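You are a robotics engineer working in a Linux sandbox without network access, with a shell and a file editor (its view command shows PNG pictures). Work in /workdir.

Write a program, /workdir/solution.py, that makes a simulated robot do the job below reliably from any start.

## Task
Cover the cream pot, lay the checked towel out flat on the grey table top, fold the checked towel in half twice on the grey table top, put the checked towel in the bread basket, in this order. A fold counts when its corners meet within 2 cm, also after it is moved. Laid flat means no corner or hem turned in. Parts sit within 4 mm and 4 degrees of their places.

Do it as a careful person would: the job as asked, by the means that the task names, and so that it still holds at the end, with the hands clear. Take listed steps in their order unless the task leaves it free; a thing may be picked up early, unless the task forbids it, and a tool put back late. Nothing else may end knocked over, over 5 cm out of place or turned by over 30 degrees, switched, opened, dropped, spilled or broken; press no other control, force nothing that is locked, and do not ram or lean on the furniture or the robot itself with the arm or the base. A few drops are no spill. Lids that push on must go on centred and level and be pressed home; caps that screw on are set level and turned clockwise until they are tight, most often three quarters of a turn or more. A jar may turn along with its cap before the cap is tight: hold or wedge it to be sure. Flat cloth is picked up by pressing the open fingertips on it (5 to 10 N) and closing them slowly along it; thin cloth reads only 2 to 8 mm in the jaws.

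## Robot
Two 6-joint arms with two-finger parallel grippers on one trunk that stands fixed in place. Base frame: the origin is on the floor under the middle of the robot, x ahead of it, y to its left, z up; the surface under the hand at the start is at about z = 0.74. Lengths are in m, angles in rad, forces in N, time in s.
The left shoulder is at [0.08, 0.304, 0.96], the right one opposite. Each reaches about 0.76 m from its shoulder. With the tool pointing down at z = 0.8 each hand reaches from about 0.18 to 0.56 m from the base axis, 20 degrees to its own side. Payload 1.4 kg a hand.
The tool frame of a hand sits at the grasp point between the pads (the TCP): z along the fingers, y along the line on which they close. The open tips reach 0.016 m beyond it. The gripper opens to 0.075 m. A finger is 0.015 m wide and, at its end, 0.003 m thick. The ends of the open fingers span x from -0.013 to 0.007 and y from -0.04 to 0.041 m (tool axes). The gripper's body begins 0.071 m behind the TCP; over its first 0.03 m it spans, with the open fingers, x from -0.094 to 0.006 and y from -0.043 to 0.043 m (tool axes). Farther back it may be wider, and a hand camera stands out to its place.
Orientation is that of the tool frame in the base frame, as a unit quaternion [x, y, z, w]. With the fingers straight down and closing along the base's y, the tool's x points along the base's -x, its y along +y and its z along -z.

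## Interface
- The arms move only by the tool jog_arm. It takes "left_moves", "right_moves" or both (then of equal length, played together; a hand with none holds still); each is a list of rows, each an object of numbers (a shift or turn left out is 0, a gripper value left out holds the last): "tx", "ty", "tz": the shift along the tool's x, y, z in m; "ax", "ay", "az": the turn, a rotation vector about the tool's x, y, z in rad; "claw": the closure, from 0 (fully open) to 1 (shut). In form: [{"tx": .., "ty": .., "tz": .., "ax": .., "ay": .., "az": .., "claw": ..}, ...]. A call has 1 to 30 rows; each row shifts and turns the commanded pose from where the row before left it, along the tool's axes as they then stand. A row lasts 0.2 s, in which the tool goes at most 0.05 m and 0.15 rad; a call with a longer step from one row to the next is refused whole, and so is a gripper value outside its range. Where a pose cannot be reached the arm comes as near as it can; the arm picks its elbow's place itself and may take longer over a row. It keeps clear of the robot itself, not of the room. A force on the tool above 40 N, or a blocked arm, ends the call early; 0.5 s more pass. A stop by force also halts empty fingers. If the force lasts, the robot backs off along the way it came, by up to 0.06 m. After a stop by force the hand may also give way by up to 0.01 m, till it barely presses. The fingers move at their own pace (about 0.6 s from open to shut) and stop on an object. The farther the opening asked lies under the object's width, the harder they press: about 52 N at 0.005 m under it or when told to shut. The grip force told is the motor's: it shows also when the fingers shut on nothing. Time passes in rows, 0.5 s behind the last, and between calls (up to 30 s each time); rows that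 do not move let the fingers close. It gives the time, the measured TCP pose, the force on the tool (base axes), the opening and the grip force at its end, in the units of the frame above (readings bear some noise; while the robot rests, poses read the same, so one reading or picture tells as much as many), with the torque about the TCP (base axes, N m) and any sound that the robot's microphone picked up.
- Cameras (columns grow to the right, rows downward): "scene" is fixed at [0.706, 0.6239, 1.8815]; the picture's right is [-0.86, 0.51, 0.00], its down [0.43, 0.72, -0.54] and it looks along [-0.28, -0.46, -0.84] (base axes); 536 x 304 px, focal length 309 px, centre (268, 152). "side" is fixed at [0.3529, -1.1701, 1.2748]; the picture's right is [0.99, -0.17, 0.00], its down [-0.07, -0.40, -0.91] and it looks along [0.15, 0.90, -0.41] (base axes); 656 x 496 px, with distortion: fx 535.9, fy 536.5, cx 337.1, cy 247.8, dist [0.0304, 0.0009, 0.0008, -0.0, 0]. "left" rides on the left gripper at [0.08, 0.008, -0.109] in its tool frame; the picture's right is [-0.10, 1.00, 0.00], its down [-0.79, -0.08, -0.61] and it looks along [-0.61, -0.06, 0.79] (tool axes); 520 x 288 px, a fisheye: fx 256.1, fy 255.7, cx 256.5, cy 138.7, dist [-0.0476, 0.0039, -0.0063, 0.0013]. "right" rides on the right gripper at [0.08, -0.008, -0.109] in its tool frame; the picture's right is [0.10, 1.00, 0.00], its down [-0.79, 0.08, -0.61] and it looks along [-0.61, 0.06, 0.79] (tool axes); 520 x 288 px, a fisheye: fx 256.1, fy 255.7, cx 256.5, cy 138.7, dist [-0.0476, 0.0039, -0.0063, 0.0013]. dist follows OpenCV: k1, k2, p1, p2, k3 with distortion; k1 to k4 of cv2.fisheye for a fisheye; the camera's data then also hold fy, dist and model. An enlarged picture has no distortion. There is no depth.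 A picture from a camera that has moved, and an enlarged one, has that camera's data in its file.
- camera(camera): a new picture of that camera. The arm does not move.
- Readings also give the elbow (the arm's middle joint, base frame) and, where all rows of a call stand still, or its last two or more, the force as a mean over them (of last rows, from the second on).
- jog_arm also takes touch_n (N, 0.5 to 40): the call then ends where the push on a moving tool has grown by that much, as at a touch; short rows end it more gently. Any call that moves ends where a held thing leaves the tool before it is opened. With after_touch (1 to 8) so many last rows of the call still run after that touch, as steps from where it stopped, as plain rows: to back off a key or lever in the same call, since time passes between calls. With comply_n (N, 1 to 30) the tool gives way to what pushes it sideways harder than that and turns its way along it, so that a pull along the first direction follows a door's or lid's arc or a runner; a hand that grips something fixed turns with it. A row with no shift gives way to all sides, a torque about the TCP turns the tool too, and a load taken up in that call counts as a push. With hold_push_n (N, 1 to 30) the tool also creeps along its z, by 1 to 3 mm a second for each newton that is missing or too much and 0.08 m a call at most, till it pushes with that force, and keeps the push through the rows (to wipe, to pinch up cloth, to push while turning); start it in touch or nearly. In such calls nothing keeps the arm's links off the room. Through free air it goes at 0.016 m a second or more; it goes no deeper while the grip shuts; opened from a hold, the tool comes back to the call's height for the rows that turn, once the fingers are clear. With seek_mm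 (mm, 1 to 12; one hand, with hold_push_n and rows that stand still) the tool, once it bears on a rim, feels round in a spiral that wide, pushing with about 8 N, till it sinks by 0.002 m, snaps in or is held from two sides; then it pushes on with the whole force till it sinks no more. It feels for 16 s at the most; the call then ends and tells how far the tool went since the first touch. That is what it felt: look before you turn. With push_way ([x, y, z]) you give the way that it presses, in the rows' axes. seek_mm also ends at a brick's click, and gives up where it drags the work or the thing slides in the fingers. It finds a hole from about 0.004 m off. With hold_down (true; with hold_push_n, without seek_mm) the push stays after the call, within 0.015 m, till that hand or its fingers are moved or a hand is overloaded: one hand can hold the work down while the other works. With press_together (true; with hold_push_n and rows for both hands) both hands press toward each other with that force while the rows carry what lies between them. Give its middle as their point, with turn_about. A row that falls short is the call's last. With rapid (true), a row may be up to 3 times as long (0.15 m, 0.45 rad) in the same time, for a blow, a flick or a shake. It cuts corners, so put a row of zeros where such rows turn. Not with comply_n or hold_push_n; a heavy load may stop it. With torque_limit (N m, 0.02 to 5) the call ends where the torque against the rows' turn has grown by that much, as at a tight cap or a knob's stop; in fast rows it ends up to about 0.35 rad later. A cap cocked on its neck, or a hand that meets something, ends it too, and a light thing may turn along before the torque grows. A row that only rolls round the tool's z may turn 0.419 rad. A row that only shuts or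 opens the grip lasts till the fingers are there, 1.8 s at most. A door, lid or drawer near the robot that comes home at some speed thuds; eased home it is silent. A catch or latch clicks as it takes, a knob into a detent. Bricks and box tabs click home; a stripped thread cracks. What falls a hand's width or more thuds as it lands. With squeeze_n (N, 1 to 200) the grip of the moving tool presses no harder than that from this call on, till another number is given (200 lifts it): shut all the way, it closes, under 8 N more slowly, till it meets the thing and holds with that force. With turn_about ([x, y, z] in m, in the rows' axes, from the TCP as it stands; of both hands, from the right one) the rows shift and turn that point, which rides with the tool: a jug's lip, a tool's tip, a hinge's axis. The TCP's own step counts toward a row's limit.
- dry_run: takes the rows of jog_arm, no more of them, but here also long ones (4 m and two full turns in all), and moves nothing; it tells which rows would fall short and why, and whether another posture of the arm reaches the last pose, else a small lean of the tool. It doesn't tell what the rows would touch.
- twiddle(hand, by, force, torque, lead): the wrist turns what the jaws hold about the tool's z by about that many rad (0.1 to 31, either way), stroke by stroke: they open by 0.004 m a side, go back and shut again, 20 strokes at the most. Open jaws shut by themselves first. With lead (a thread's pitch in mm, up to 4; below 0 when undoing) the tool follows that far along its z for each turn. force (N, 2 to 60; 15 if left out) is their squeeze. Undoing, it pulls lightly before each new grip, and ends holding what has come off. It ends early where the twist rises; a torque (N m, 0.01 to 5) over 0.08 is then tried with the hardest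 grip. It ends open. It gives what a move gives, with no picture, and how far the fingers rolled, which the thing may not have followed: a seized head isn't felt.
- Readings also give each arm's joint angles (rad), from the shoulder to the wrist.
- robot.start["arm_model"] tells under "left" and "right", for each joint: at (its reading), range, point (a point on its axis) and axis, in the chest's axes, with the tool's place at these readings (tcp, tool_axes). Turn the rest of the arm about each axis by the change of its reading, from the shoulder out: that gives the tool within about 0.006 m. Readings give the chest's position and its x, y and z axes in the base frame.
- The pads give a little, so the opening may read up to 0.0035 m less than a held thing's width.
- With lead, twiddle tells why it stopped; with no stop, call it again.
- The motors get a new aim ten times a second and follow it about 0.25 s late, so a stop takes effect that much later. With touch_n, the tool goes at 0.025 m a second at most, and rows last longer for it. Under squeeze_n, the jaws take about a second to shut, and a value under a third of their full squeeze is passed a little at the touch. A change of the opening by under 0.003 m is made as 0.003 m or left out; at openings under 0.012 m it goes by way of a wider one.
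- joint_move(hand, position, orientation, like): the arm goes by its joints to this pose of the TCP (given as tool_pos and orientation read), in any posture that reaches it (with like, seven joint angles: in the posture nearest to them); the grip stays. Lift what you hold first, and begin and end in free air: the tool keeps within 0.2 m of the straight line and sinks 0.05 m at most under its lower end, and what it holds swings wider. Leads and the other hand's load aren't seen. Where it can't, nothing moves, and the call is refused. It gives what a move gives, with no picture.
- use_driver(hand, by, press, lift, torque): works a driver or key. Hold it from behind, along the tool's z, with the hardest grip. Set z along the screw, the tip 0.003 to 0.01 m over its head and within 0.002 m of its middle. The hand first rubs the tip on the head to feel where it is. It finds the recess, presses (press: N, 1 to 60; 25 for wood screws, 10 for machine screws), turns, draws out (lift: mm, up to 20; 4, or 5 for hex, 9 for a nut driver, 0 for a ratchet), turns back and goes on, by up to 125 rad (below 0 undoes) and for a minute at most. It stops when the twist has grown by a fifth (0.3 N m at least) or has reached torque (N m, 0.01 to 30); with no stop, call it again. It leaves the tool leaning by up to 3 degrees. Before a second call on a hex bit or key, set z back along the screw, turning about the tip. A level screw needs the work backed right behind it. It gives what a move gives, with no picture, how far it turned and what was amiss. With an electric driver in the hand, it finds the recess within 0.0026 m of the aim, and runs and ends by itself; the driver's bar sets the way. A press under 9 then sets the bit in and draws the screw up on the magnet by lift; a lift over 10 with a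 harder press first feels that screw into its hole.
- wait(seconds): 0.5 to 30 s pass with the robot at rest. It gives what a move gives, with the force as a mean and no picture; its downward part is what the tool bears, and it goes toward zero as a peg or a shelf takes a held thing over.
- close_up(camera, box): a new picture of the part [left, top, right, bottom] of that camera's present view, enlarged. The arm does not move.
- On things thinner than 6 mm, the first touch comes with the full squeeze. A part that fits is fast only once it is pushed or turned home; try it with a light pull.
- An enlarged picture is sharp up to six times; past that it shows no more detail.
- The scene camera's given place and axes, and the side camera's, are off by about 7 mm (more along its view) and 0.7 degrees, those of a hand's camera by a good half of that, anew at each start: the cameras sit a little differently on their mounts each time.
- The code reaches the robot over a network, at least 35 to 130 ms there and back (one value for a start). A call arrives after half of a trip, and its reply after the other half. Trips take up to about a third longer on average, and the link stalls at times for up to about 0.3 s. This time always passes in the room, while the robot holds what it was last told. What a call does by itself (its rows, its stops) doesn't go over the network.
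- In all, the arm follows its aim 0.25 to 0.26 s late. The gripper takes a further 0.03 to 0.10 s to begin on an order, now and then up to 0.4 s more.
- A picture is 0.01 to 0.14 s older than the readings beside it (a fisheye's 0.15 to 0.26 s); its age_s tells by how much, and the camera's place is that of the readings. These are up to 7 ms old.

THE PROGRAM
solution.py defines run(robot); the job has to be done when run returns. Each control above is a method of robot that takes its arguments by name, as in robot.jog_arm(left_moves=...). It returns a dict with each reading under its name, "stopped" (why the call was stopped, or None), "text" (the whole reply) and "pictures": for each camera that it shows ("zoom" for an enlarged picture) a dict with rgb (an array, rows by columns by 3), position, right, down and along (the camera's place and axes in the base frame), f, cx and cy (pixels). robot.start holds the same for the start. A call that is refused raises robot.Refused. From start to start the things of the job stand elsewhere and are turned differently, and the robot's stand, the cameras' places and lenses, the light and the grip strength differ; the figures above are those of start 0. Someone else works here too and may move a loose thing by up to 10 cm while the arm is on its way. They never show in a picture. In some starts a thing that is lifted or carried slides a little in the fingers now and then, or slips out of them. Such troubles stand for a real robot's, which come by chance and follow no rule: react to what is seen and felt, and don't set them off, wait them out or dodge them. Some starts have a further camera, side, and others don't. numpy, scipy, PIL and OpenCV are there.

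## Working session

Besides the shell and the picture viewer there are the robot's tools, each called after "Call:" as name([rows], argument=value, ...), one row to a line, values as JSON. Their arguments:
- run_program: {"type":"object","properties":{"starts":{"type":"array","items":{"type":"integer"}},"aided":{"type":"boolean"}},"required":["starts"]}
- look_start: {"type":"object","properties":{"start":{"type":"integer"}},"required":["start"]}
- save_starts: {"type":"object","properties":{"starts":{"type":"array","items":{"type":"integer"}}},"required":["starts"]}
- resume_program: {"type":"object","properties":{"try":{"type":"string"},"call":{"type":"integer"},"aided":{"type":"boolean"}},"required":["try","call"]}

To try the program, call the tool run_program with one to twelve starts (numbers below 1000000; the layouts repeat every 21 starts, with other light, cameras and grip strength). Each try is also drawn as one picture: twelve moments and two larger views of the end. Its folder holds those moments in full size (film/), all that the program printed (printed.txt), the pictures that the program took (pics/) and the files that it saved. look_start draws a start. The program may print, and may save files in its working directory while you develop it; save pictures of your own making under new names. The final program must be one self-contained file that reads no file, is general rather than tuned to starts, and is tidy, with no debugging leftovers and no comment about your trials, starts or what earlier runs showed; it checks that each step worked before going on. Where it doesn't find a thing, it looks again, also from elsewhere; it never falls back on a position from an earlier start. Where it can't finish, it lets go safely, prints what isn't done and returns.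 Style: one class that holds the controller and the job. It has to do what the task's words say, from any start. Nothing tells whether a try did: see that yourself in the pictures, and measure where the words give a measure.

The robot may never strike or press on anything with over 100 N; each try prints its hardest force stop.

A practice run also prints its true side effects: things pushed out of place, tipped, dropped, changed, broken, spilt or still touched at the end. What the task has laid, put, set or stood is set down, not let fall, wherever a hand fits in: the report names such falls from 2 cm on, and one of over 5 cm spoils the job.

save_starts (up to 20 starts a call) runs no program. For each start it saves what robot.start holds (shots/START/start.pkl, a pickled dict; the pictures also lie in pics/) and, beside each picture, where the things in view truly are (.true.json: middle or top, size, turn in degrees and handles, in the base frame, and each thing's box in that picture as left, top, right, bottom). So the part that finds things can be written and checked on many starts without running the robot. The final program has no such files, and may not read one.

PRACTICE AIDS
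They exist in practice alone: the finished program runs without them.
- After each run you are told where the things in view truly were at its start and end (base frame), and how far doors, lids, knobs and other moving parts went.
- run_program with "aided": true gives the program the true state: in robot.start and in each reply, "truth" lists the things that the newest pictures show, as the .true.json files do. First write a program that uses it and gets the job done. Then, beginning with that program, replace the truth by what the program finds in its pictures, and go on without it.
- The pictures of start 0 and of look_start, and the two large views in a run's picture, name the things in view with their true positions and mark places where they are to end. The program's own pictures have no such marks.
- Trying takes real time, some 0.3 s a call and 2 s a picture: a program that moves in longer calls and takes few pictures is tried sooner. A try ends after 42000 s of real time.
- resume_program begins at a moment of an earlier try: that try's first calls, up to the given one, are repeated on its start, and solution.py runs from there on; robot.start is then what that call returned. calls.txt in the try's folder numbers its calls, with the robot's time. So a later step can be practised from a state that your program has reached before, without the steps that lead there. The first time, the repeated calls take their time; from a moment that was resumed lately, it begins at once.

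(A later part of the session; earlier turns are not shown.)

```bash
cd /workdir; cat src/00_head.py src/10_motion.py
```

```text
"""Cover the cream pot, lay the towel out flat, fold it twice and put it in the bread basket.

A place of a hand is six numbers: x, y, z of its fingertips, the heading (the way its camera
faces, seen from above) and the lean of the fingers toward that heading and to the left of it.
"""
import itertools
from types import SimpleNamespace

import cv2
import numpy as np
from scipy import ndimage
from scipy.optimize import least_squares
from scipy.spatial.transform import Rotation

HANDS = ("left", "right")
OTHER = {"left": "right", "right": "left"}
SIDE = {"left": 1.0, "right": -1.0}
UP = np.array([0.0, 0.0, 1.0])

# The robot.
SHOULDER = {"left": np.array([0.06, 0.3, 0.96]), "right": np.array([0.06, -0.3, 0.96])}
SHOULDER_OUT, UPPER_ARM, FOREARM, FOREARM_BEND, WRIST = 0.02, 0.264, 0.2522, 0.2402, 0.074
WRIST_TO_TCP = np.array([0.044, 0.0, 0.1663])
JOINT_LOW = np.array([-2.4, -1.4, 0.78, -1.42, -1.4, -1.95])
JOINT_HIGH = np.array([2.4, 1.95, 2.95, 1.42, 1.4, 1.95])
POINTING_DOWN = np.diag([-1.0, 1.0, -1.0])
FULL_OPENING = 0.075
FINGERTIP = np.array([0.003, 0.0, 0.016])
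BULGES = np.array([[0.085, 0.0, -0.16], [0.085, 0.0, -0.11], [0.0, 0.06, -0.055], [0.0, -0.06, -0.055], [-0.044, 0.0, -0.24],
                   [-0.094, 0.03, -0.071], [-0.094, -0.03, -0.071]])
UNDERSIDE = np.array([[x, y, z] for x, z in ((-0.094, -0.071), (-0.06, -0.065), (-0.03, -0.025), (0.0, -0.071), (0.1, -0.11))
                      for y in (-0.04, 0.0, 0.04)])
TRUNK_FRONT, TRUNK_TOP = 0.19, 0.93
WIDE_BOX = [90, 0, 430, 200]
FINGER_PEAKS = np.array([[0.0055, -0.0397, 0.016], [0.0055, 0.0397, 0.016]])

# The things.
TABLE_Z = 0.74
TOWEL_LONG, TOWEL_SHORT = 0.47, 0.33
INSET, RIDGE = 0.021, 0.033
HEAP_HANG, CORNER_HANG, LANE = 0.41, 0.555, -0.17
LEAST_SPAN, MOST_SPAN = 0.37, 0.49
BASKET_HALF, BASKET_TOP = np.array([0.1525, 0.1175]), 0.785
TABLE_HALF, BOARD_HALF = np.array([0.345, 0.595]), np.array([0.047, 0.095])
SIGNS = np.array([[1, 1], [1, -1], [-1, -1], [-1, 1]])

# The pot and its lid: rings of (radius, height) from where the two meet. A pose is x, y, z and two tilts.
POT = ((0.0365, -0.05), (0.037, -0.002), (0.036, 0.0))
LID = ((0.029, -0.007), (0.037, 0.0005), (0.0368, 0.0025), (0.011, 0.027), (0.0085, 0.03))
LID_ON_POT = POT[:1] + LID[1:]
LID_IN_HAND = ((0.011, 0.03), (0.0305, -0.007), *LID[1:3])
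POT_RIM, KNOB = 0.803, 0.023

# The map of the table: a grid of points in the base frame.
CELL = 0.002
GRID = np.stack(np.meshgrid(np.arange(0, 1, CELL), np.arange(-1, 1, CELL), indexing="ij"), -1)


def turn(vector):
    """Rotation matrix of a rotation vector."""
    return cv2.Rodrigues(np.asarray(vector, float))[0]


def turn_between(first, second):
    """Rotation vector, in the axes of the first orientation, that leads to the second."""
    return Rotation.from_matrix(first.T @ second).as_rotvec()


def norm(vectors):
    return np.linalg.norm(vectors, axis=-1)


def unit(vectors):
    return vectors / (norm(vectors)[..., None] + 1e-12)


def bearing(vector):
    return np.arctan2(vector[1], vector[0])


def way(angle):
    return np.array([np.cos(angle), np.sin(angle)])


def wrap(angle):
    return (angle + np.pi) % (2 * np.pi) - np.pi


def at_height(points, z):
    points = np.asarray(points, float)[..., :2]
    return np.concatenate([points, np.full(points.shape[:-1] + (1,), z)], -1)


def across(vector):
    return np.array([-vector[1], vector[0]])


def place_at(point, height, heading, lean=0.0, cant=0.0):
    """The place at some height over a point of the table."""
    return np.r_[point[:2], TABLE_Z + height, heading, lean, cant]


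def shifted(place, step=(0, 0), rise=0.0):
    return place + np.r_[step, rise, 0, 0, 0]


def axes_at(place):
    return turn(place[3] * UP) @ turn([place[5], -place[4], 0]) @ POINTING_DOWN


def round_body(shape, pose):
    """Points on the rings of a round thing."""
    ring = way(np.linspace(0, 2 * np.pi, 48, endpoint=False)).T
    return pose[:3] + np.array([at_height(radius * ring, z) for radius, z in shape]) @ turn([*pose[3:], 0]).T


def silhouette(view, points):
    """The pixels of a view that a convex thing with these points covers."""
    pixels = project(view, points).reshape(-1, 2).clip(-3000, 3000).astype(np.int32)
    return cv2.fillConvexPoly(np.zeros(view["rgb"].shape[:2], np.uint8), cv2.convexHull(pixels), 1) > 0


def disc(radius):
    """A round window on the map."""
    return cv2.getStructuringElement(cv2.MORPH_ELLIPSE, (2 * round(radius / CELL) + 1,) * 2)


def on_map(values, points):
    return ndimage.map_coordinates(values, np.moveaxis((points - GRID[0, 0]) / CELL, -1, 0), order=0)


def tool_pose(hand, joints):
    """Forward kinematics: position and axes of the tool."""
    swing, shoulder, elbow, pitch, sideways, roll = joints
    slopes = np.array([shoulder, shoulder + elbow - FOREARM_BEND, shoulder + elbow + pitch])
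    links = np.array([UPPER_ARM, FOREARM, WRIST])
    plane = turn(swing * UP)
    axes = plane @ turn([0, slopes[2], 0]) @ turn([-sideways, 0, 0]) @ turn(roll * UP)
    wrist = plane @ [SHOULDER_OUT + links @ np.sin(slopes), 0, links @ np.cos(slopes)]
    return SHOULDER[hand] + wrist + axes @ WRIST_TO_TCP, axes


def joint_angles(hand, position, axes):
    """Inverse kinematics; beyond its reach the arm comes out straight."""
    wrist = position - axes @ WRIST_TO_TCP - SHOULDER[hand]
    swing = bearing(wrist)
    local = turn(-swing * UP) @ axes
    slope = np.arctan2(local[0, 2], local[2, 2]) % (2 * np.pi)
    unrolled = np.array([np.cos(slope), 0, -np.sin(slope)]) @ local
    out = np.hypot(*wrist[:2]) - SHOULDER_OUT - WRIST * np.sin(slope)
    high = wrist[2] - WRIST * np.cos(slope)
    bend = np.arccos(np.clip((out**2 + high**2 - UPPER_ARM**2 - FOREARM**2) / (2 * UPPER_ARM * FOREARM), -1, 1))
    shoulder = np.arctan2(out, high) - np.arctan2(FOREARM * np.sin(bend), UPPER_ARM + FOREARM * np.cos(bend))
    elbow = bend + FOREARM_BEND
    return np.array([swing, shoulder, elbow, slope - shoulder - elbow,
                     np.arcsin(np.clip(local[1, 2], -1, 1)), -bearing(unrolled)])


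def project(view, points):
    """Pixels at which points of the room appear in a view; points behind it land far outside."""
    x, y, z = np.moveaxis((np.asarray(points, float) - view["position"]) @ view["axes"], -1, 0)
    if view.get("model") == "fisheye":
        radius = np.hypot(x, y) + 1e-9
        angle = np.minimum(np.arctan2(radius, z), 1.4)
        scale = angle * np.polyval([*view["dist"][::-1], 1], angle**2) / radius
    else:
        scale = 1 / np.maximum(z, 1e-3)
    return np.stack([view["cx"] + view["f"] * x * scale, view["cy"] + view.get("fy", view["f"]) * y * scale], -1) - 0.5


def sight_lines(view, pixels):
    """Unit directions, in the camera's axes, in which pixels look."""
    flat = (np.asarray(pixels, float) + 0.5 - [view["cx"], view["cy"]]) / [view["f"], view.get("fy", view["f"])]
    radius = norm(flat)[..., None]
    angle = np.arctan(radius)
    if view.get("model") == "fisheye":
        for _ in range(8):
            angle = radius / np.polyval([*view["dist"][::-1], 1], angle**2)
    return np.concatenate([unit(flat) * np.sin(angle), np.cos(angle)], -1)


class TowelJob:
    """The controller of both arms and the job that it does with them."""

    def __init__(self, robot):
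        self.robot = robot
        self.state = robot.start
        self.joint_error = {hand: np.zeros(6) for hand in HANDS}
        self.base_error = {hand: np.zeros(3) for hand in HANDS}
        self.aimed = {hand: self.reading(hand) for hand in HANDS}
        self.place = {hand: np.r_[position + axes @ FINGERTIP, bearing(-axes[:, 0]), 0, 0]
                      for hand, (position, axes) in self.aimed.items()}
        self.table_middle, self.table_turn, self.centre = None, 0.0, 0.0
        self.pot = self.lid = self.basket = self.basket_edge = self.board_edge = None
        self.told_mount, self.mount, self.backward = {}, {}, {}
        for hand, (position, axes) in self.aimed.items():
            picture = robot.start["pictures"][hand]
            self.told_mount[hand] = self.mount[hand] = (
                (picture["position"] - position) @ axes,
                axes.T @ np.c_[picture["right"], picture["down"], picture["along"]])

    def reading(self, hand):
        return (np.array(self.state[hand + "_tool_pos"]),
                Rotation.from_quat(self.state[hand + "_orientation"]).as_matrix())

    def opening(self, hand):
        return self.state[hand + "_grip_width"]

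    def corrected(self, hand, position, axes, sign=1):
        """The true pose for a reading of the tool or, with sign -1, the reading for a true pose."""
        shift = self.base_error[hand]
        joints = joint_angles(hand, position - shift * (sign < 0), axes)
        moved, axes = tool_pose(hand, joints + sign * self.joint_error[hand])
        return position + moved - tool_pose(hand, joints)[0] + sign * shift, axes

    def pose(self, hand):
        return self.corrected(hand, *self.reading(hand))

    def fingertips(self, hand):
        position, axes = self.pose(hand)
        return position + axes @ FINGERTIP

    def in_reach(self, hand, point, axes):
        """Whether the fingertips can be at a point with the joints in range and the hand clear of things."""
        position = point - axes @ FINGERTIP - self.base_error[hand]
        joints = joint_angles(hand, position, axes) - self.joint_error[hand]
        bulges = position + BULGES @ axes.T
        underside = np.maximum(point, [-9, -9, TABLE_Z]) + (UNDERSIDE - FINGERTIP) @ axes.T
        return bool((joints > JOINT_LOW).all() and (joints < JOINT_HIGH).all()
                    and (bulges[:, 0] + np.maximum(bulges[:, 2] - TRUNK_TOP, 0) > TRUNK_FRONT).all()
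                    and (underside[:, 2] > self.skyline(underside)).all())

    def skyline(self, points):
        """How high the covered pot and the basket's rim stand at some points, with a margin."""
        heights = np.zeros(len(points))
        if self.pot is not None and self.covered():
            heights = np.interp(norm(points[:, :2] - self.pot[:2]), [0.025, 0.05, 0.07], [0.845, 0.822, 0.7])
        if self.basket is not None:
            heights = np.maximum(heights, (abs(self.off_basket(points)) < 0.02) * (BASKET_TOP + 0.005))
        return heights

    def off_basket(self, points):
        """How far points lie outside the basket's rim, seen from above."""
        along = way(self.basket[2])
        return (abs((points[..., :2] - self.basket[:2]) @ np.c_[along, across(along)]) - BASKET_HALF).max(-1)

    def orientation(self, hand, place, slack=2.0):
        """The tool's axes at a place, tilted by up to slack outward or toward the trunk as the reach needs."""
        axes = axes_at(place)
        outward = np.r_[way(bearing(place[:2] - SHOULDER[hand][:2]) - np.pi / 2), 0]
        for extra in np.arange(0, slack + 0.01, 0.025):
            for tilted in (turn(outward * extra) @ axes, turn([0, min(extra, 0.8), 0]) @ axes):
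                if self.in_reach(hand, place[:3], tilted):
                    return tilted
        return None

    def tilt_needed(self, hand, place):
        axes = self.orientation(hand, place)
        return np.inf if axes is None else np.arccos(np.clip(-axes[2, 2], -1, 1))

    def command(self, hand, place):
        """The reading of the tool that puts the hand at a place or, too near the trunk, a little ahead of it."""
        for ahead in np.arange(6) * 0.01:
            axes = self.orientation(hand, shifted(place, (ahead, 0)))
            if axes is not None:
                return self.corrected(hand, place[:3] + [ahead, 0, 0] - axes @ FINGERTIP, axes, -1)
        raise RuntimeError(f"the {hand} hand cannot reach {place[:3].round(2)}")

    def move(self, routes, pace=0.048, claw=None, rest=0, **options):
        """Take one or both hands, in step, along lists of places."""
        routes = {hand: np.vstack([self.place[hand], route]) for hand, route in routes.items()}
        legs = np.diff(list(routes.values()), axis=1)
        counts = np.maximum(norm(legs[..., :3]) / pace, norm(legs[..., 3:]) / max(0.135, 2.8 * pace)).max(0).astype(int) + 1
        marks = np.concatenate([leg + np.arange(1, count + 1) / count for leg, count in enumerate(counts)])
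        paths = {}
        for hand, route in routes.items():
            places = np.array([np.interp(marks, range(len(route)), column) for column in route.T]).T
            paths[hand] = [self.command(hand, place) for place in places]
            paths[hand] += paths[hand][-1:] * rest
        for hand, route in routes.items():
            self.place[hand] = route[-1].copy()
        self.follow(paths, claw, **options)

    def follow(self, paths, claw=None, **options):
        """Send poses, in terms of the readings, as rows; claw is one closure or one for each pose."""
        count = len(next(iter(paths.values())))
        claws = [None] * count if claw is None else np.broadcast_to(claw, count)
        rows, stride = {hand: [] for hand in paths}, 3 if options.get("rapid") else 1
        for index in range(count):
            steps = {hand: (path[index][0] - self.aimed[hand][0], turn_between(self.aimed[hand][1], path[index][1]))
                     for hand, path in paths.items()}
            parts = int(max(max(norm(shift) / 0.0498, norm(spin) / 0.148) for shift, spin in steps.values()) / stride) + 1
            for hand, (shift, spin) in steps.items():
                for part in range(parts):
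                    step = np.r_[shift @ self.aimed[hand][1] @ turn(spin * part / parts), spin] / parts
                    row = dict(zip(("tx", "ty", "tz", "ax", "ay", "az"), step.round(6).tolist()))
                    rows[hand].append(row if claws[index] is None else {**row, "claw": float(claws[index])})
                self.aimed[hand] = paths[hand][index]
        for first in range(0, len(rows[hand]), 30):
            self.state = self.robot.jog_arm(**{hand + "_moves": rows[hand][first:first + 30] for hand in rows}, **options)
            if self.state["stopped"] or "out of reach" in self.state["text"]:
                for hand in paths:
                    self.take_stock(hand)
                raise RuntimeError(f"a move fell short ({self.state['stopped'] or 'out of reach'})")
        for hand in paths:
            if self.place[hand][2] > TABLE_Z:
                self.track(hand)

    def take_stock(self, hand):
        """Start anew from where a hand has come to rest."""
        axes = self.pose(hand)[1]
        outward = bearing(self.fingertips(hand)[:2] - SHOULDER[hand][:2])
        heading = outward + wrap(bearing(axes[:, 1]) - np.pi / 2 - outward)
        self.aimed[hand] = self.reading(hand)
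        self.place[hand] = np.r_[self.fingertips(hand), heading, np.arctan2(axes[:2, 2] @ way(heading), -axes[2, 2]), 0]

    def track(self, hand):
        """Draw the believed command toward the reading: sag and pressing set the two apart unseen."""
        position, axes = self.reading(hand)
        shift, spin = self.aimed[hand][0] - position, turn_between(axes, self.aimed[hand][1])
        self.aimed[hand] = (position + np.clip(0.8 * shift, -0.005, 0.005), axes @ turn(np.clip(0.8 * spin, -0.02, 0.02)))

    def settle(self, hands, within=0.002, tries=3):
        """Make up for the joints' friction till the hands are at their places."""
        for _ in range(tries):
            paths = {}
            for hand in hands:
                wanted, (position, axes) = self.command(hand, self.place[hand]), self.reading(hand)
                if norm(wanted[0] - position) > within:
                    paths[hand] = [(self.aimed[hand][0] + wanted[0] - position,
                                    wanted[1] @ axes.T @ self.aimed[hand][1])] * 2
            if not paths:
                return
            self.follow(paths)

    def nudge(self, steps, pace=0.012, **options):
        """Shift hands by a step each in short rows, keeping what settling has made up."""
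        shares = np.linspace(0, 1, int(max(map(norm, steps.values())) / pace) + 2)[1:]
        paths = {}
        for hand, step in steps.items():
            position, axes = self.aimed[hand]
            self.place[hand][:3] += step
            paths[hand] = [(position + share * step, axes) for share in shares]
        self.follow(paths, **options)

    def lift(self, hands, height, **options):
        self.move({hand: [shifted(self.place[hand], rise=height)] for hand in hands}, **options)

    def grip(self, hands, width, **options):
        self.follow({hand: [self.aimed[hand]] for hand in hands}, 1 - width / FULL_OPENING, **options)

    def spot(self, ahead, aside):
        """A point on the table, measured from its middle away from the robot and to the left."""
        return self.table_middle + ahead * way(self.table_turn) + aside * across(way(self.table_turn))

    def on_table(self, points):
        """The reverse of spot."""
        return (points[..., :2] - self.table_middle) @ np.c_[way(self.table_turn), across(way(self.table_turn))]

    def abreast(self, x):
        """How far ahead of the table's middle a point lies that is x ahead of the robot."""
        return self.on_table(np.array([x, 0.0]))[0]

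    def station(self, hand, ahead, aside, height, heading=None, lean=0.0):
        """A place over the table. The hand faces away from its shoulder or, as far as the wrist rolls, a given way."""
        point = self.spot(ahead, aside)
        outward = bearing(point - SHOULDER[hand][:2])
        roll = 0 if heading is None else np.clip(self.table_turn + heading - outward, -1.65, 1.65)
        return place_at(point, height, outward + roll, lean)

    def park(self, hand):
        """Take an empty hand up and out of the other's way."""
        aside = place_at([0.3, 0.42 * SIDE[hand]], 0.28, 0.3 * SIDE[hand], 0.2)
        if norm(self.place[hand] - aside) > 0.001:
            self.move({hand: [self.raised(hand), aside]}, claw=0)

    def raised(self, hand):
        """The place over a hand at which it is clear of everything on the table."""
        return shifted(self.place[hand], rise=max(TABLE_Z + 0.13 - self.place[hand][2], 0))
```

```bash
cd /workdir; cat src/40_towel.py
```

```text
    # ------------------------------------------------------------------ handling cloth

    def grasp_place(self, hand, point, along, leeway=1.2):
        """The place on the table whose jaws close most nearly across a direction, with little lean; None if out of reach."""
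        outward = bearing(point - SHOULDER[hand][:2])
        choices = []
        for offset, flip, lean in itertools.product(np.arange(-12, 13) * 0.1, (0, np.pi), np.arange(-12, 19) * 0.05):
            roll = wrap(bearing(along) + flip + offset - outward)
            cost = 2 * abs(offset) + 0.7 * abs(lean) + 0.1 * abs(roll) + max(abs(roll) - 1.6, 0)
            if abs(offset) <= leeway and abs(roll) < JOINT_HIGH[5] + 0.3:
                choices.append((cost, outward + roll, lean))
        for _, heading, lean in sorted(choices):
            if all(self.orientation(hand, place_at(point, height, heading, lean), 0) is not None for height in (-0.035, 0.04)):
                return place_at(point, 0, heading, lean)
        return None

    def pinch(self, places, width=FULL_OPENING, rise=0.05):
        """Press the open fingertips on the table at their places, shut them and lift. Tells whether they caught cloth."""
        if any(place is None for place in places.values()):
            raise RuntimeError("the towel lies out of reach")
        closure = 1 - width / FULL_OPENING
        self.move({hand: [self.raised(hand), shifted(place, rise=0.11), shifted(place, rise=0.02)] for hand, place in places.items()}, claw=closure)
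        self.settle(places, 0.0025, 2)
        # The soft arm slides outward as it presses, so it aims a little toward its shoulder.
        self.nudge({hand: np.r_[0.005 * unit(SHOULDER[hand][:2] - place[:2]), -0.03] for hand, place in places.items()})
        down = np.mean([-UP @ self.aimed[hand][1] for hand in places], 0)
        self.follow({hand: [self.aimed[hand]] * 3 for hand in places}, [closure, closure, 1], hold_push_n=7, push_way=unit(down).tolist())
        try:
            self.move({hand: [shifted(place, rise=rise)] for hand, place in places.items()}, pace=0.02)
        except RuntimeError:
            return False
        self.note("pinched", {hand: round(self.opening(hand), 4) for hand in places})
        return all(map(self.holds, places))

    def holds(self, hand):
        return 0.0011 < self.opening(hand) < 0.025

    def check_hold(self, hands):
        if not all(map(self.holds, hands)):
            raise RuntimeError("the towel has slipped from the jaws")

    def can_take(self, hand, corner):
        return self.grasp_place(hand, corner.tip + INSET * corner.inward, corner.inward, 0.9) is not None

    def take_corner(self, hand, corner):
        """Look at a corner from close by and pinch it."""
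        for inset in (INSET, 0.024, 0.03):
            place = self.grasp_place(hand, corner.tip + inset * corner.inward, corner.inward)
            if place is None:
                break
            self.move({hand: [self.raised(hand), shifted(place, rise=0.13)]}, claw=0, rest=2)
            corner = self.same_corner(self.towel_in([self.look(hand, WIDE_BOX)]), corner)
            self.note("corner", hand, corner.tip, round(corner.likeness, 2))
            if self.pinch({hand: self.grasp_place(hand, corner.tip + inset * corner.inward, corner.inward)}, 2 * inset + 0.01):
                self.backward[hand] = corner.inward @ way(self.place[hand][3]) < 0
                return
        raise RuntimeError("the jaws do not catch the corner")

    def take_hem(self, hem):
        """Pinch both corners of a hem, the first giving slack for the second."""
        first = max(HANDS, key=lambda hand: norm(hem.corners[hand].tip - SHOULDER[hand][:2]))
        second = OTHER[first]
        self.take_corner(first, hem.corners[first])
        self.move({first: [shifted(self.place[first], 0.025 * unit(hem.corners[second].tip - hem.corners[first].tip), -0.02)]})
        self.take_corner(second, hem.corners[second])
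        self.check_hold(HANDS)

    def let_go(self, hands, gap=0.045):
        """Open the jaws and draw the fingers back off the cloth."""
        self.settle(hands, 0.004, 1)
        self.note("setting", *hands)
        self.grip(hands, gap)
        backs = {hand: -0.045 * self.orientation(hand, self.place[hand])[:, 2] for hand in hands}
        self.move({hand: [shifted(self.place[hand], back[:2], back[2] + rise) for rise in (0, 0.06)] for hand, back in backs.items()}, pace=0.025)

    def give_up_hold(self, hand):
        """Open the jaws and take the hand away, first from the trunk if it is near."""
        self.grip([hand], FULL_OPENING)
        if self.place[hand][0] < 0.24:
            self.nudge({hand: np.array([0.03, 0, 0.01])})
        self.park(hand)

    def set_down(self, hand):
        """Lower what a hand trails onto the free part of the table and leave it there."""
        aside = np.clip(self.on_table(self.place[hand])[1], self.basket_edge + 0.15, TABLE_HALF[1] - 0.08)
        self.move({hand: [self.station(hand, LANE, aside, 0.03)]})
        self.let_go([hand], 0.06)
        self.park(hand)

    def recover(self):
        """After a setback: set down on the table what the hands hold, and take them clear."""
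        holder = next((hand for hand in HANDS if self.holds(hand) and self.place[hand][2] > TABLE_Z + 0.08), None)
        for hand in HANDS:
            if hand != holder:
                self.give_up_hold(hand)
        if holder:
            self.trail_out(holder, CORNER_HANG)
            self.set_down(holder)

    # ------------------------------------------------------------------ laying the towel out flat

    def span_places(self, ahead, centre, height, apart, trailing=0.0):
        """Places of both hands with the towel between them; its corners point inward, or by an angle toward the robot."""
        places = {}
        for hand in HANDS:
            place = self.station(hand, ahead, centre + apart / 2 * SIDE[hand], height, SIDE[hand] * (np.pi * self.backward[hand] - np.pi / 2 - trailing))
            # The wrists reach high up only with the fingers leaning forward.
            place[4:] = np.interp(height, [0.1, 0.39], [0, 0.55]) * way(self.table_turn - place[3])
            places[hand] = place
        return places

    def stretch(self):
        """Hang the towel between the hands and draw them apart till it is taut. Returns how far apart they are."""
        def distance():
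            return norm(self.fingertips("left") - self.fingertips("right"))

        def carry(places, **options):
            self.move({hand: [place] for hand, place in places.items()}, **options)

        centre = min(self.centre, self.on_table(np.array([0.4, 0.1]))[1])
        apart = max(distance() - 0.02, 0.26)
        ends = self.span_places(-0.13, centre, 0.38, apart)
        middle = (self.place["left"][:2] + self.place["right"][:2] + ends["left"][:2] + ends["right"][:2]) / 4
        line = unit(unit(self.place["left"][:2] - self.place["right"][:2]) + across(way(self.table_turn)))
        self.move({hand: [place_at(middle + apart / 2 * SIDE[hand] * line, 0.24, (self.place[hand][3] + ends[hand][3]) / 2), ends[hand]]
                   for hand in HANDS}, pace=0.04)
        for attempt in range(5):
            before = distance()
            try:
                carry(self.span_places(-0.13, centre, 0.38, 0.6), pace=0.012, touch_n=9)
                break
            except RuntimeError:
                self.check_hold(HANDS)
            pull = (np.array(self.state["right_force"]) - self.state["left_force"])[:2] @ across(way(self.table_turn))
            self.note("stretched", round(distance(), 3), round(pull, 1))
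            if pull > 4.5 or attempt and distance() < before + 0.008:
                break
        return distance()

    def lay(self, apart, course, yaws=(0, 0), **options):
        """Carry the towel, hanging between both hands, through (ahead, height) pairs; yaws are for the hands low and high."""
        centre = min(self.centre, TABLE_HALF[1] - 0.035 - apart / 2)
        steps = [self.span_places(ahead, centre, height, apart - 0.01, np.interp(height, [0.04, 0.15], yaws)) for ahead, height in course]
        self.move({hand: [steps[0][hand]] for hand in HANDS}, pace=0.03, rest=4)
        self.check_hold(HANDS)
        self.note("hanging")
        self.move({hand: [step[hand] for step in steps[1:]] for hand in HANDS}, rest=1, **options)
        self.check_hold(HANDS)

    def trail_toward(self, apart):
        """Draw the hanging towel toward the robot, sinking so gently that its lower edge trails instead of turning under."""
        hang = np.interp(apart, [0.44, 0.56], [0.27, 0.23])
        start, end = self.board_edge - 0.012, max(self.abreast(0.23), -0.31)
        self.lay(apart, [(start, hang + 0.05), (0.25 * start + 0.75 * end, hang - 0.06), (end, hang - 0.13), (end, 0.03)], pace=0.025)

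    def spread(self, apart):
        """Swing the hanging towel toward the robot and, while it trails, lay it out up to the board."""
        end = self.board_edge - 0.036
        back = max(end - 0.255, self.abreast(0.225))
        self.lay(apart, [(back + 0.19, 0.365), (back + 0.125, 0.385), (back, 0.38), (back + 0.06, 0.31), (back + 0.06, 0.19), (back + 0.095, 0.1),
                         (end - 0.065, 0.06), (end - 0.04, 0.045), (end - 0.018, 0.036), (end, 0.03)], (0.75, self.yaw), pace=0.14, rapid=True)

    def trail_out(self, hand, hang):
        """Lift the towel, which hangs by so much from one hand, and trail it out along the table to that hand's side."""
        side, limit = SIDE[hand], TABLE_HALF[1] - 0.04
        tail = np.clip(self.on_table(np.array([0.4, -0.18 * side]))[1], self.basket_edge + 0.08, limit - 0.05)
        head = min(tail + 0.48 * side, limit)
        height = np.sqrt(max((hang - 0.04)**2 - (head - tail)**2, 0.08**2))
        self.move({hand: [np.r_[self.place[hand][:2], max(self.place[hand][2], TABLE_Z + 0.3), self.place[hand][3:]],
                          self.station(hand, LANE, tail + 0.1 * side, hang + 0.03), self.station(hand, LANE, tail, hang + 0.03),
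                          self.station(hand, LANE, tail + 0.08 * side, hang - 0.025), self.station(hand, LANE, head, height)]})
        return head

    def draw_out(self, hand, hang):
        """Trail the towel out with one hand and find its tail with the other."""
        other = OTHER[hand]
        head = self.trail_out(hand, hang)
        self.check_hold([hand])
        self.move({other: [self.station(other, LANE - 0.08, head - 0.44 * SIDE[hand], 0.3, 0)]}, claw=0, rest=2)
        towel = self.towel_in([self.look(other, WIDE_BOX)])
        self.note("shot", "tail")
        return self.outermost(towel, towel.points, SIDE[other] * across(way(self.table_turn)))

    def take_heap(self, hand, towel):
        """Pinch the towel somewhere near its middle."""
        for aside in (0.05, -0.05, 0):
            self.regard(hand, at_height(towel.points.mean(0), TABLE_Z), 0.2)
            towel = self.towel_in([self.look(hand, WIDE_BOX)])
            depth = ndimage.distance_transform_edt(towel.mask)[towel.mask] * CELL
            points = towel.points[depth > min(0.045, 0.8 * depth.max())]
            point = points[norm(points - towel.points.mean(0) - [0, aside]).argmin()]
            if self.pinch({hand: self.grasp_place(hand, point, point - SHOULDER[hand][:2])}):
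                return
        raise RuntimeError("the jaws do not catch the towel")

    def take_any_corner(self, towel, doubt):
        """Take a corner that shows, or else draw the towel out till one does. Returns the hand that has it."""
        def nearer(point):
            return "left" if point[1] > -0.02 else "right"

        corners = [corner for corner in towel.corners if corner.likeness > 0.3 + doubt and self.can_take(nearer(corner.tip), corner)]
        corner = max(corners, key=lambda corner: corner.likeness, default=None)
        hand = nearer(corner.tip if corner else towel.points.mean(0) + [0, 0.1])
        self.park(OTHER[hand])
        if corner is None:
            self.take_heap(hand, towel)
            corner = self.draw_out(hand, HEAP_HANG)
            self.set_down(hand)
            hand = OTHER[hand]
        self.take_corner(hand, corner)
        return hand

    def take_apex(self, apart):
        """Lay down the towel that hangs by its diagonal, and move the left hand on to the corner a long hem from the right hand."""
        self.trail_toward(apart)
        self.let_go(["left"])
        self.move({"left": [self.raised("left"), self.station("left", -0.25, self.on_table(self.place["right"])[1] + 0.4, 0.28, 0)]}, claw=0, rest=2)
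        towel = self.towel_in([self.look("left", WIDE_BOX)])
        self.note("shot", "apex")
        slant = way(self.table_turn + 0.35)
        beyond = towel.points[norm(towel.points - self.place["right"][:2]) > 0.3]
        if not len(beyond):
            raise RuntimeError("the towel's corner is not in view")
        self.take_corner("left", self.same_corner(towel, self.outermost(towel, beyond, slant)))

    def open_up(self, hand, apart=0.0):
        """From a corner in a hand, change holds till a long hem is stretched between both. Returns how far apart they are."""
        for _ in range(5):
            if LEAST_SPAN < apart < MOST_SPAN:
                return apart
            if apart > LEAST_SPAN:
                self.take_apex(apart)
            else:
                self.give_up_hold(OTHER[hand])
                self.take_corner(OTHER[hand], self.draw_out(hand, CORNER_HANG))
                hand = OTHER[hand]
            apart = self.stretch()
        raise RuntimeError("the towel does not open")

    def long_hems(self, towel):
        """Pairs of corners between which a long hem lies on top, the likeliest first."""
        hems = []
        for pair in itertools.combinations(towel.corners, 2):
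            left, right = sorted(pair, key=lambda corner: -self.on_table(corner.tip)[1])
            length, along = norm(left.tip - right.tip), unit(left.tip - right.tip)
            inward = across(along) * np.sign(across(along) @ (left.inward + right.inward))
            strip = np.linspace(left.tip - 0.04 * along, right.tip + 0.04 * along, 30) + 0.025 * inward
            aligned = (on_map(towel.weave * towel.mask, strip) * np.exp(-4j * bearing(along))).real.mean()
            score = aligned - 4 * abs(length - TOWEL_LONG) + 0.15 * (left.likeness + right.likeness)
            if score > 0.3 and -0.11 < length - TOWEL_LONG < 0.03 and self.can_take("left", left) and self.can_take("right", right):
                hems.append(SimpleNamespace(score=score, corners={"left": left, "right": right}, far=inward @ way(self.table_turn) < 0,
                                            clean=min(left.likeness, right.likeness) > 0.3 and length > TOWEL_LONG - 0.03))
        return sorted(hems, key=lambda hem: -hem.score)

    def is_flat(self, towel):
        box, gaps = self.rectangle_of(towel)
        sides = np.sort(norm(box[1:3] - box[:2]))
        self.note("flat?", round(towel.area, 3), sides, gaps, self.on_table(box)[:, 0])
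        return towel.area > 0.98 and gaps.max() < 0.022 and (abs(sides - 0.012 - [TOWEL_SHORT, TOWEL_LONG]) < 0.02).all()

    def flatten(self):
        """Lay the towel toward the robot, which frees its far hem, and out again by that hem, till it lies flat."""
        trailed, setbacks = False, 0
        for _ in range(16):
            towel = self.overlook()
            self.note("laid")
            if self.is_flat(towel):
                return towel
            hems = self.long_hems(towel) if setbacks < 2 else []
            ready = [hem for hem in hems if trailed and hem.far and hem.clean]
            self.note("ROUND", round(towel.area, 2), [(round(hem.score, 2), hem.far, hem.clean) for hem in hems], [round(c.likeness, 2) for c in towel.corners])
            try:
                if hems:
                    self.take_hem((ready or hems)[0])
                    hand, span = "right", self.stretch()
                else:
                    hand, span = self.take_any_corner(towel, 0.4 * setbacks), 0.0
                apart = self.open_up(hand, span)
                trailed, setbacks = not ready or apart != span, 0
                self.note("LAY", round(apart, 3), "toward" if trailed else "away")
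                (self.trail_toward if trailed else self.spread)(apart)
                self.let_go(HANDS)
            except RuntimeError as setback:
                self.note("TROUBLE", setback)
                setbacks += 1
                self.recover()
        raise RuntimeError("the towel does not lie flat")
```

```bash
cd /workdir; cat src/20_camera.py src/25_things.py
```

```text
    # ------------------------------------------------------------------ cameras and their calibration

    def view_of(self, camera, picture):
        """A picture with its camera's pose, corrected if the camera rides on a hand."""
        view = dict(picture, camera=camera, axes=np.c_[picture["right"], picture["down"], picture["along"]])
        if camera in HANDS:
            offset, tilt = self.told_mount[camera]
            axes = Rotation.from_matrix(view["axes"] @ tilt.T).as_matrix()
            view.update(reading=(view["position"] - axes @ offset, axes), opening=self.opening(camera))
            self.locate(view)
        return view

    def locate(self, view):
        position, axes = view["tool"] = self.corrected(view["camera"], *view["reading"])
        offset, tilt = self.mount[view["camera"]]
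        view.update(position=position + axes @ offset, axes=axes @ tilt)

    def look(self, camera, box=None):
        if box is None:
            return self.view_of(camera, self.robot.camera(camera=camera)["pictures"][camera])
        return self.view_of(camera, self.robot.close_up(camera=camera, box=box)["pictures"]["zoom"])

    def look_at(self, hand, point, radius):
        """A hand's enlarged picture of what lies within a radius of a point."""
        view = dict(self.robot.start["pictures"][hand], camera=hand, reading=self.reading(hand))
        self.locate(view)
        size = np.array(view["rgb"].shape[1::-1])
        middle, half = np.clip(project(view, point[:3]), 0, size), radius * view["f"] / norm(point[:3] - view["position"])
        return self.look(hand, np.clip([middle - half, middle + half], 0, size).astype(int).ravel().tolist())

    def regard(self, hand, point, distance, swing=0.0):
        """Point the fingers at something from a distance, so that the camera sees it clear of them."""
        for lean in np.arange(0, 1, 0.05):
            place = np.r_[point[:3], bearing(point[:2] - SHOULDER[hand][:2]) + swing, lean, 0]
            place[:3] -= distance * axes_at(place)[:, 2]
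            if self.orientation(hand, place, 0.1) is not None:
                break
        self.move({hand: [self.raised(hand), place]}, claw=0, rest=2)

    @staticmethod
    def gripper_in(views):
        """What stays dark in all of a hand's views: its own gripper and the rim of the lens."""
        light = np.percentile([view["rgb"].max(2) for view in views], 80, axis=0)
        return light < 0.62 * np.median(light[:90, 130:390])

    @staticmethod
    def finger_peaks(gripper):
        """The two pixels at which the open fingers end."""
        labels = ndimage.label(gripper)[0]
        rows, columns = np.nonzero(labels[:200, 120:400] == np.bincount(labels[gripper]).argmax())
        peaks = []
        for half in (columns < 140, columns >= 140):
            top = half & (rows <= rows[half].min() + 1)
            peaks.append([120 + columns[top].mean(), rows[half].min() - 0.5])
        return np.array(peaks)

    @staticmethod
    def matches(views, grippers):
        """Rows of two views' numbers and their sight lines to one and the same feature."""
        sift = cv2.SIFT_create(900, contrastThreshold=0.015)
        features = []
        for view in views:
            grey = cv2.resize(cv2.cvtColor(view["rgb"], cv2.COLOR_RGB2GRAY), None, fx=2, fy=2, interpolation=cv2.INTER_CUBIC)
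            free = ~ndimage.binary_dilation(grippers[view["camera"]], iterations=5)
            points, marks = sift.detectAndCompute(grey, cv2.resize(free.astype(np.uint8), None, fx=2, fy=2))
            pixels = (np.array([point.pt for point in points]) - 0.75) / 2
            features.append((sight_lines(view, pixels), np.sqrt(marks / marks.sum(1, keepdims=True))))
        rows = []
        for first, second in itertools.combinations(range(len(views)), 2):
            (lines, marks), (other_lines, other_marks) = features[first], features[second]
            unlike = 1 - marks @ other_marks.T
            best, two = unlike.argmin(1), np.partition(unlike, 1, axis=1)
            sure = np.flatnonzero((two[:, 0] < 0.52 * two[:, 1]) & (unlike.argmin(0)[best] == np.arange(len(best))))
            if len(sure) >= 8:
                rows += [np.r_[first, second, lines[k], other_lines[best[k]]] for k in sure[::len(sure) // 60 + 1]]
        return np.array(rows).reshape(-1, 8)

    def calibrate(self, views):
        """Fit the joints' zero errors and the cameras' mounts so that sight lines to a feature meet.

        Returns the number of features that agree in the end.
        """
        own = {hand: [view for view in views if view["camera"] == hand] for hand in HANDS}
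        grippers = {hand: self.gripper_in(own[hand]) for hand in HANDS}
        peaks = {hand: self.finger_peaks(grippers[hand]) for hand in HANDS}
        pairs = self.matches(views, grippers)
        first, second = pairs[:, :2].astype(int).T
        spread = np.r_[0.005, 0.01, 0.01, 0.05, 0.05, 0.05, [0.02] * 3, [0.003] * 3, [0.005] * 3]

        def misses(guess):
            for hand, errors in zip(HANDS, guess.reshape(2, -1) * spread):
                self.joint_error[hand], self.base_error[hand] = errors[:6], errors[6:9]
                self.mount[hand] = self.told_mount[hand][0] + errors[9:12], self.told_mount[hand][1] @ turn(errors[12:])
            for view in views:
                self.locate(view)
            places, axes = (np.array([view[key] for view in views]) for key in ("position", "axes"))
            one = np.einsum("nij,nj->ni", axes[first], pairs[:, 2:5])
            two = np.einsum("nij,nj->ni", axes[second], pairs[:, 5:8])
            base = unit(places[second] - places[first])
            across = np.cross(base, one)
            return (across * two).sum(1) / np.hypot(norm(across), norm(np.cross(base, two))) * views[0]["f"]

        def cost(guess, scale):
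            miss = misses(guess)
            terms = [0.6 * np.sign(miss) * np.sqrt(np.log1p((miss / scale)**2)), guess]
            for hand in HANDS:
                view = own[hand][0]
                seen = project(view, view["tool"][0] + FINGER_PEAKS @ view["tool"][1].T) - peaks[hand]
                drift = np.mean([view["tool"][0] - view["reading"][0] for view in own[hand]], 0)
                terms += [3 * np.tanh(seen.ravel() / 6) * 2, drift / 0.002]
            return np.concatenate(terms)

        guess = np.zeros(2 * len(spread))
        for scale in (8, 2, 0.6):
            guess = least_squares(cost, guess, args=(scale,), max_nfev=7).x
        return int((abs(misses(guess)) < 1).sum())

    def survey(self):
        """Look over the table from several postures with both hands, calibrate on these views and find the things."""
        views = []
        for rise in (0, 0.04, 0.08):
            for x, y, z, heading, lean in ((0.33, 0.3, 1.03, 1.2, 0), (0.3, 0.3, 1.06, -0.2, 0.25), (0.43, 0.17, 1.07, -0.5, 0.6),
                                           (0.43, 0.14, 0.93, 0.1, 0.3), (0.41, 0.33, 0.93, -0.7, 0.3), (0.29, 0.22, 0.94, -0.3, 0.35),
                                           (0.33, 0.22, 0.99, 0.1, 0), (0.35, 0.24, 1.02, -1.4, 0)):
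                self.move({hand: [[x, (y + rise) * SIDE[hand], z + rise / 2, heading * SIDE[hand], lean, 0]] for hand in HANDS}, claw=0, rest=2)
                views += [self.look(hand) for hand in HANDS]
            agreeing = self.calibrate(views[-32:])
            self.note("calibrated", agreeing)
            shown = views[-16:] + [self.look("scene")]
            self.pot, self.lid = self.blue_things(views[-16:])
            if agreeing > 150 and self.find_table(shown) and self.find_basket(shown) and self.lid is not None:
                self.find_board(shown)
                self.centre = np.clip(self.on_table(np.array([0.4, 0.0]))[1], 0.26, 0.345)
                return
        raise RuntimeError("the table, the basket or the pot is not to be seen")

    # ------------------------------------------------------------------ finding the table, the basket, the pot and its lid

    @staticmethod
    def blueness(view):
        logs = np.log(cv2.GaussianBlur(view["rgb"].astype(np.float32), (0, 0), 0.8) + 6)
        return logs[..., 2] - logs[..., 0]

    def blue_in(self, view, margin):
        """The pixels that are bluer than the grey things by a margin."""
        blue = self.blueness(view)
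        lit = view["rgb"][..., 2] > 0.42 * np.median(view["rgb"][..., 2][abs(blue - 0.1) < 0.25])
        return lit & (blue > np.median(blue[abs(blue - 0.1) < 0.25]) + margin)

    def mapped(self, view, values, height):
        """A picture's values laid on the map at some height, and where the picture shows the map at all."""
        pixels = project(view, at_height(GRID, height)).astype(np.float32)
        seen = cv2.remap(1 - self.hidden(view), pixels, None, cv2.INTER_NEAREST) > 0
        return cv2.remap(values.astype(np.float32), pixels, None, cv2.INTER_LINEAR, borderMode=cv2.BORDER_REPLICATE), seen

    def find_rectangle(self, views, height, half, belongs, guess, reach):
        """Middle and turn of a rectangle, and how well it shows.

        belongs tells, from 0 to 1, which points are of it, given their blueness and lightness beside the table's.
        """
        votes, weights = 0, 0.2
        for view in views:
            blue, seen = self.mapped(view, self.blueness(view), height)
            light = self.mapped(view, np.log(view["rgb"].mean(2) + 6), height)[0]
            bare = seen & (norm(GRID - [0.5, 0.05]) < 0.2) & (abs(blue - 0.15) < 0.35)
            if bare.sum() > 500:
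                weight = seen * (0.3 / norm(at_height(GRID, height) - view["position"]))
                vote = belongs(blue - np.median(blue[bare]), light - np.median(light[bare]))
                # What stands high enlarges a thing in some views, so a vote against counts more.
                weight *= 2 - 1.5 * vote
                votes, weights = votes + weight * (2 * vote - 1), weights + weight
        sides = np.repeat(1j**np.arange(4), 24)
        outline = sides * (1 + 1j * np.tile(np.linspace(-0.85, 0.85, 24), 4))
        outline = outline.real * half[0] + 1j * outline.imag * half[1]
        best, lever = np.array(guess, float), np.array([1, 1, 1 / max(half)])
        for step in (0.02, 0.005, 0.001):
            blurred = ndimage.gaussian_filter(votes / weights, (0.4 * step + 0.002) / CELL)
            poses = best + np.array(list(itertools.product(*(np.arange(-far, far + 1e-6, size) for far, size in zip(reach, step * lever)))))
            scores = 0
            for sign in (1, -1):
                points = poses[:, :1] + 1j * poses[:, 1:2] + np.exp(1j * poses[:, 2:]) * (outline - sign * (step + 0.004) * sides)
                scores += sign * on_map(blurred, np.stack([points.real, points.imag], -1)).mean(1) / 2
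            best, reach = poses[scores.argmax()], 1.2 * step * lever
        return best, scores.max()

    def find_table(self, views):
        pose, shown = self.find_rectangle(views, TABLE_Z, TABLE_HALF, lambda blue, light: np.exp(-(blue / 0.11)**2 - (light / 0.9)**4), [0.6, 0, 0], [0.2, 0.5, 1])
        self.table_middle, self.table_turn = pose[:2], pose[2]
        self.note("table", pose, round(shown, 2))
        return shown > 0.1

    def find_wooden(self, views, height, half, guess, reach):
        """A wooden rectangle's pose, its corners on the table, and whether it shows."""
        pose, shown = self.find_rectangle(views, height, half, lambda blue, _: np.clip(-2 * blue - 0.3, 0, 1), np.r_[guess, self.table_turn], reach)
        return pose, self.on_table(pose[:2] + (SIGNS * half) @ np.array([way(pose[2]), across(way(pose[2]))])), shown > 0.15

    def find_basket(self, views):
        pose, corners, shows = self.find_wooden(views, BASKET_TOP, BASKET_HALF, self.spot(-0.05, 0), [0.25, 0.5, 0.8])
        self.note("basket", pose, shows)
        if shows:
            self.basket, self.basket_edge = pose, corners[:, 1].max()
        return shows

    def find_board(self, views):
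        pose, corners, shows = self.find_wooden(views, TABLE_Z + 0.006, BOARD_HALF, self.pot[:2], [0.06, 0.1, 0.45])
        self.board_edge = corners[:, 0].min() if shows else self.on_table(self.pot)[0] - 0.05
        self.note("board", pose, self.board_edge, shows)

    def agreed(self, views, masks, height, radius):
        """How well the views agree, for each point of the map, that a disc at some height lies within their masks."""
        maps = [self.mapped(view, mask, height) for view, mask in zip(views, masks)]
        share = sum(values * seen for values, seen in maps) / np.maximum(sum(seen for _, seen in maps), 2)
        return cv2.filter2D(share**2, -1, disc(radius) / disc(radius).sum())

    def blue_things(self, views):
        """Rough poses of the pot and of its lid, from where all views agree on solid blue or on cream within blue."""
        blues = [self.blue_in(view, 0.35) for view in views]
        solids = [blue.astype(np.uint8) for blue in blues]
        for solid in solids:
            for contour in cv2.findContours(solid, cv2.RETR_EXTERNAL, cv2.CHAIN_APPROX_SIMPLE)[0]:
                cv2.fillConvexPoly(solid, cv2.convexHull(contour), 1)
        low, high = (self.agreed(views, solids, height, 0.028) for height in (TABLE_Z + 0.017, POT_RIM - 0.012))
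        cream = low * self.agreed(views, [solid & ~blue for solid, blue in zip(solids, blues)], POT_RIM - 0.008, 0.016)
        is_open = cream.max() > 0.15
        best = np.unravel_index((low * high + 3 * is_open * cream).argmax(), low.shape)
        pot = np.r_[GRID[best], POT_RIM, 0, 0]
        if high[best] < 0.15:
            return None, None
        if not is_open:
            return pot, pot.copy()
        others = [solid & ~silhouette(view, round_body(POT, pot)) for view, solid in zip(views, solids)]
        low = self.agreed(views, others, TABLE_Z + 0.017, 0.028) * (norm(GRID - pot[:2]) > 0.06)
        self.note("blue", pot[:2], GRID.reshape(-1, 2)[low.argmax()], np.array([high[best], cream.max(), low.max()]))
        return pot, np.r_[GRID.reshape(-1, 2)[low.argmax()], TABLE_Z + 0.013, 0, 0] if low.max() > 0.3 else None

    def fit_round(self, views, shape, guess, tilting, rising=0.01, cover=None):
        """Fit a round blue thing to its outlines. Returns its pose and the share of the outlines that fits.

        The first ring shows badly, so an outline counts only where another ring is outermost.
        tilting and rising tell how unsure the guess is; cover holds the points of a thing in front.
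        """
        ways = way(np.linspace(0, 2 * np.pi, 48, endpoint=False))
        spread = np.r_[0.02, 0.02, rising, tilting, tilting, [0.002 * (len(views) > 1)] * 3 * len(views)]
        scales = [view["f"] / norm(view["position"] - guess[:3]) for view in views]
        covers = [self.hidden(view) > 0 if cover is None else ndimage.binary_dilation(silhouette(view, cover), iterations=6) for view in views]
        masks = []
        for view, covered in zip(views, covers):
            patches = ndimage.label(ndimage.binary_opening(self.blue_in(view, 0.27) & ~covered, iterations=2))[0]
            inside = patches[silhouette(view, round_body(shape, guess))]
            masks.append((patches > 0) & np.isin(patches, np.flatnonzero(np.bincount(inside) > 0.03 * len(inside))))

        def bodies(errors):
            return round_body(shape, guess + (errors * spread)[:5]) + (errors * spread)[5:].reshape(-1, 1, 1, 3)

        def misses(errors):
            return np.concatenate([((project(view, body) @ ways).max((0, 1)) - bound)[usable] / scale
                                   for view, body, scale, (bound, usable) in zip(views, bodies(errors), scales, bounds)])

        def cost(errors, margin):
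            miss = misses(errors)
            return np.r_[np.sign(miss) * np.sqrt(np.log1p((6 * miss / margin)**2)), errors]

        errors = np.zeros(len(spread))
        for margin in (0.015, 0.012, 0.008, 0.005, 0.003):
            bounds = []
            for view, mask, covered, body, scale in zip(views, masks, covers, bodies(errors), scales):
                blot = np.argwhere(mask & (ndimage.distance_transform_edt(~silhouette(view, body)) < margin * scale))[:, ::-1]
                if len(blot) < 100:
                    return guess, 0.0
                pixels = project(view, body).reshape(-1, 2)
                outermost = (pixels @ ways).argmax(0)
                in_sight = ndimage.map_coordinates(ndimage.binary_erosion(~covered, iterations=3), pixels[outermost].T[::-1], order=0)
                bounds.append(((blot @ ways).max(0) + 0.5, in_sight & (outermost >= body.shape[1])))
            errors = least_squares(cost, errors, args=(margin,), max_nfev=15).x
        return guess + (errors * spread)[:5], (abs(misses(errors)) < 0.0012).sum() / max(len(misses(errors)), 14 * len(views))
```

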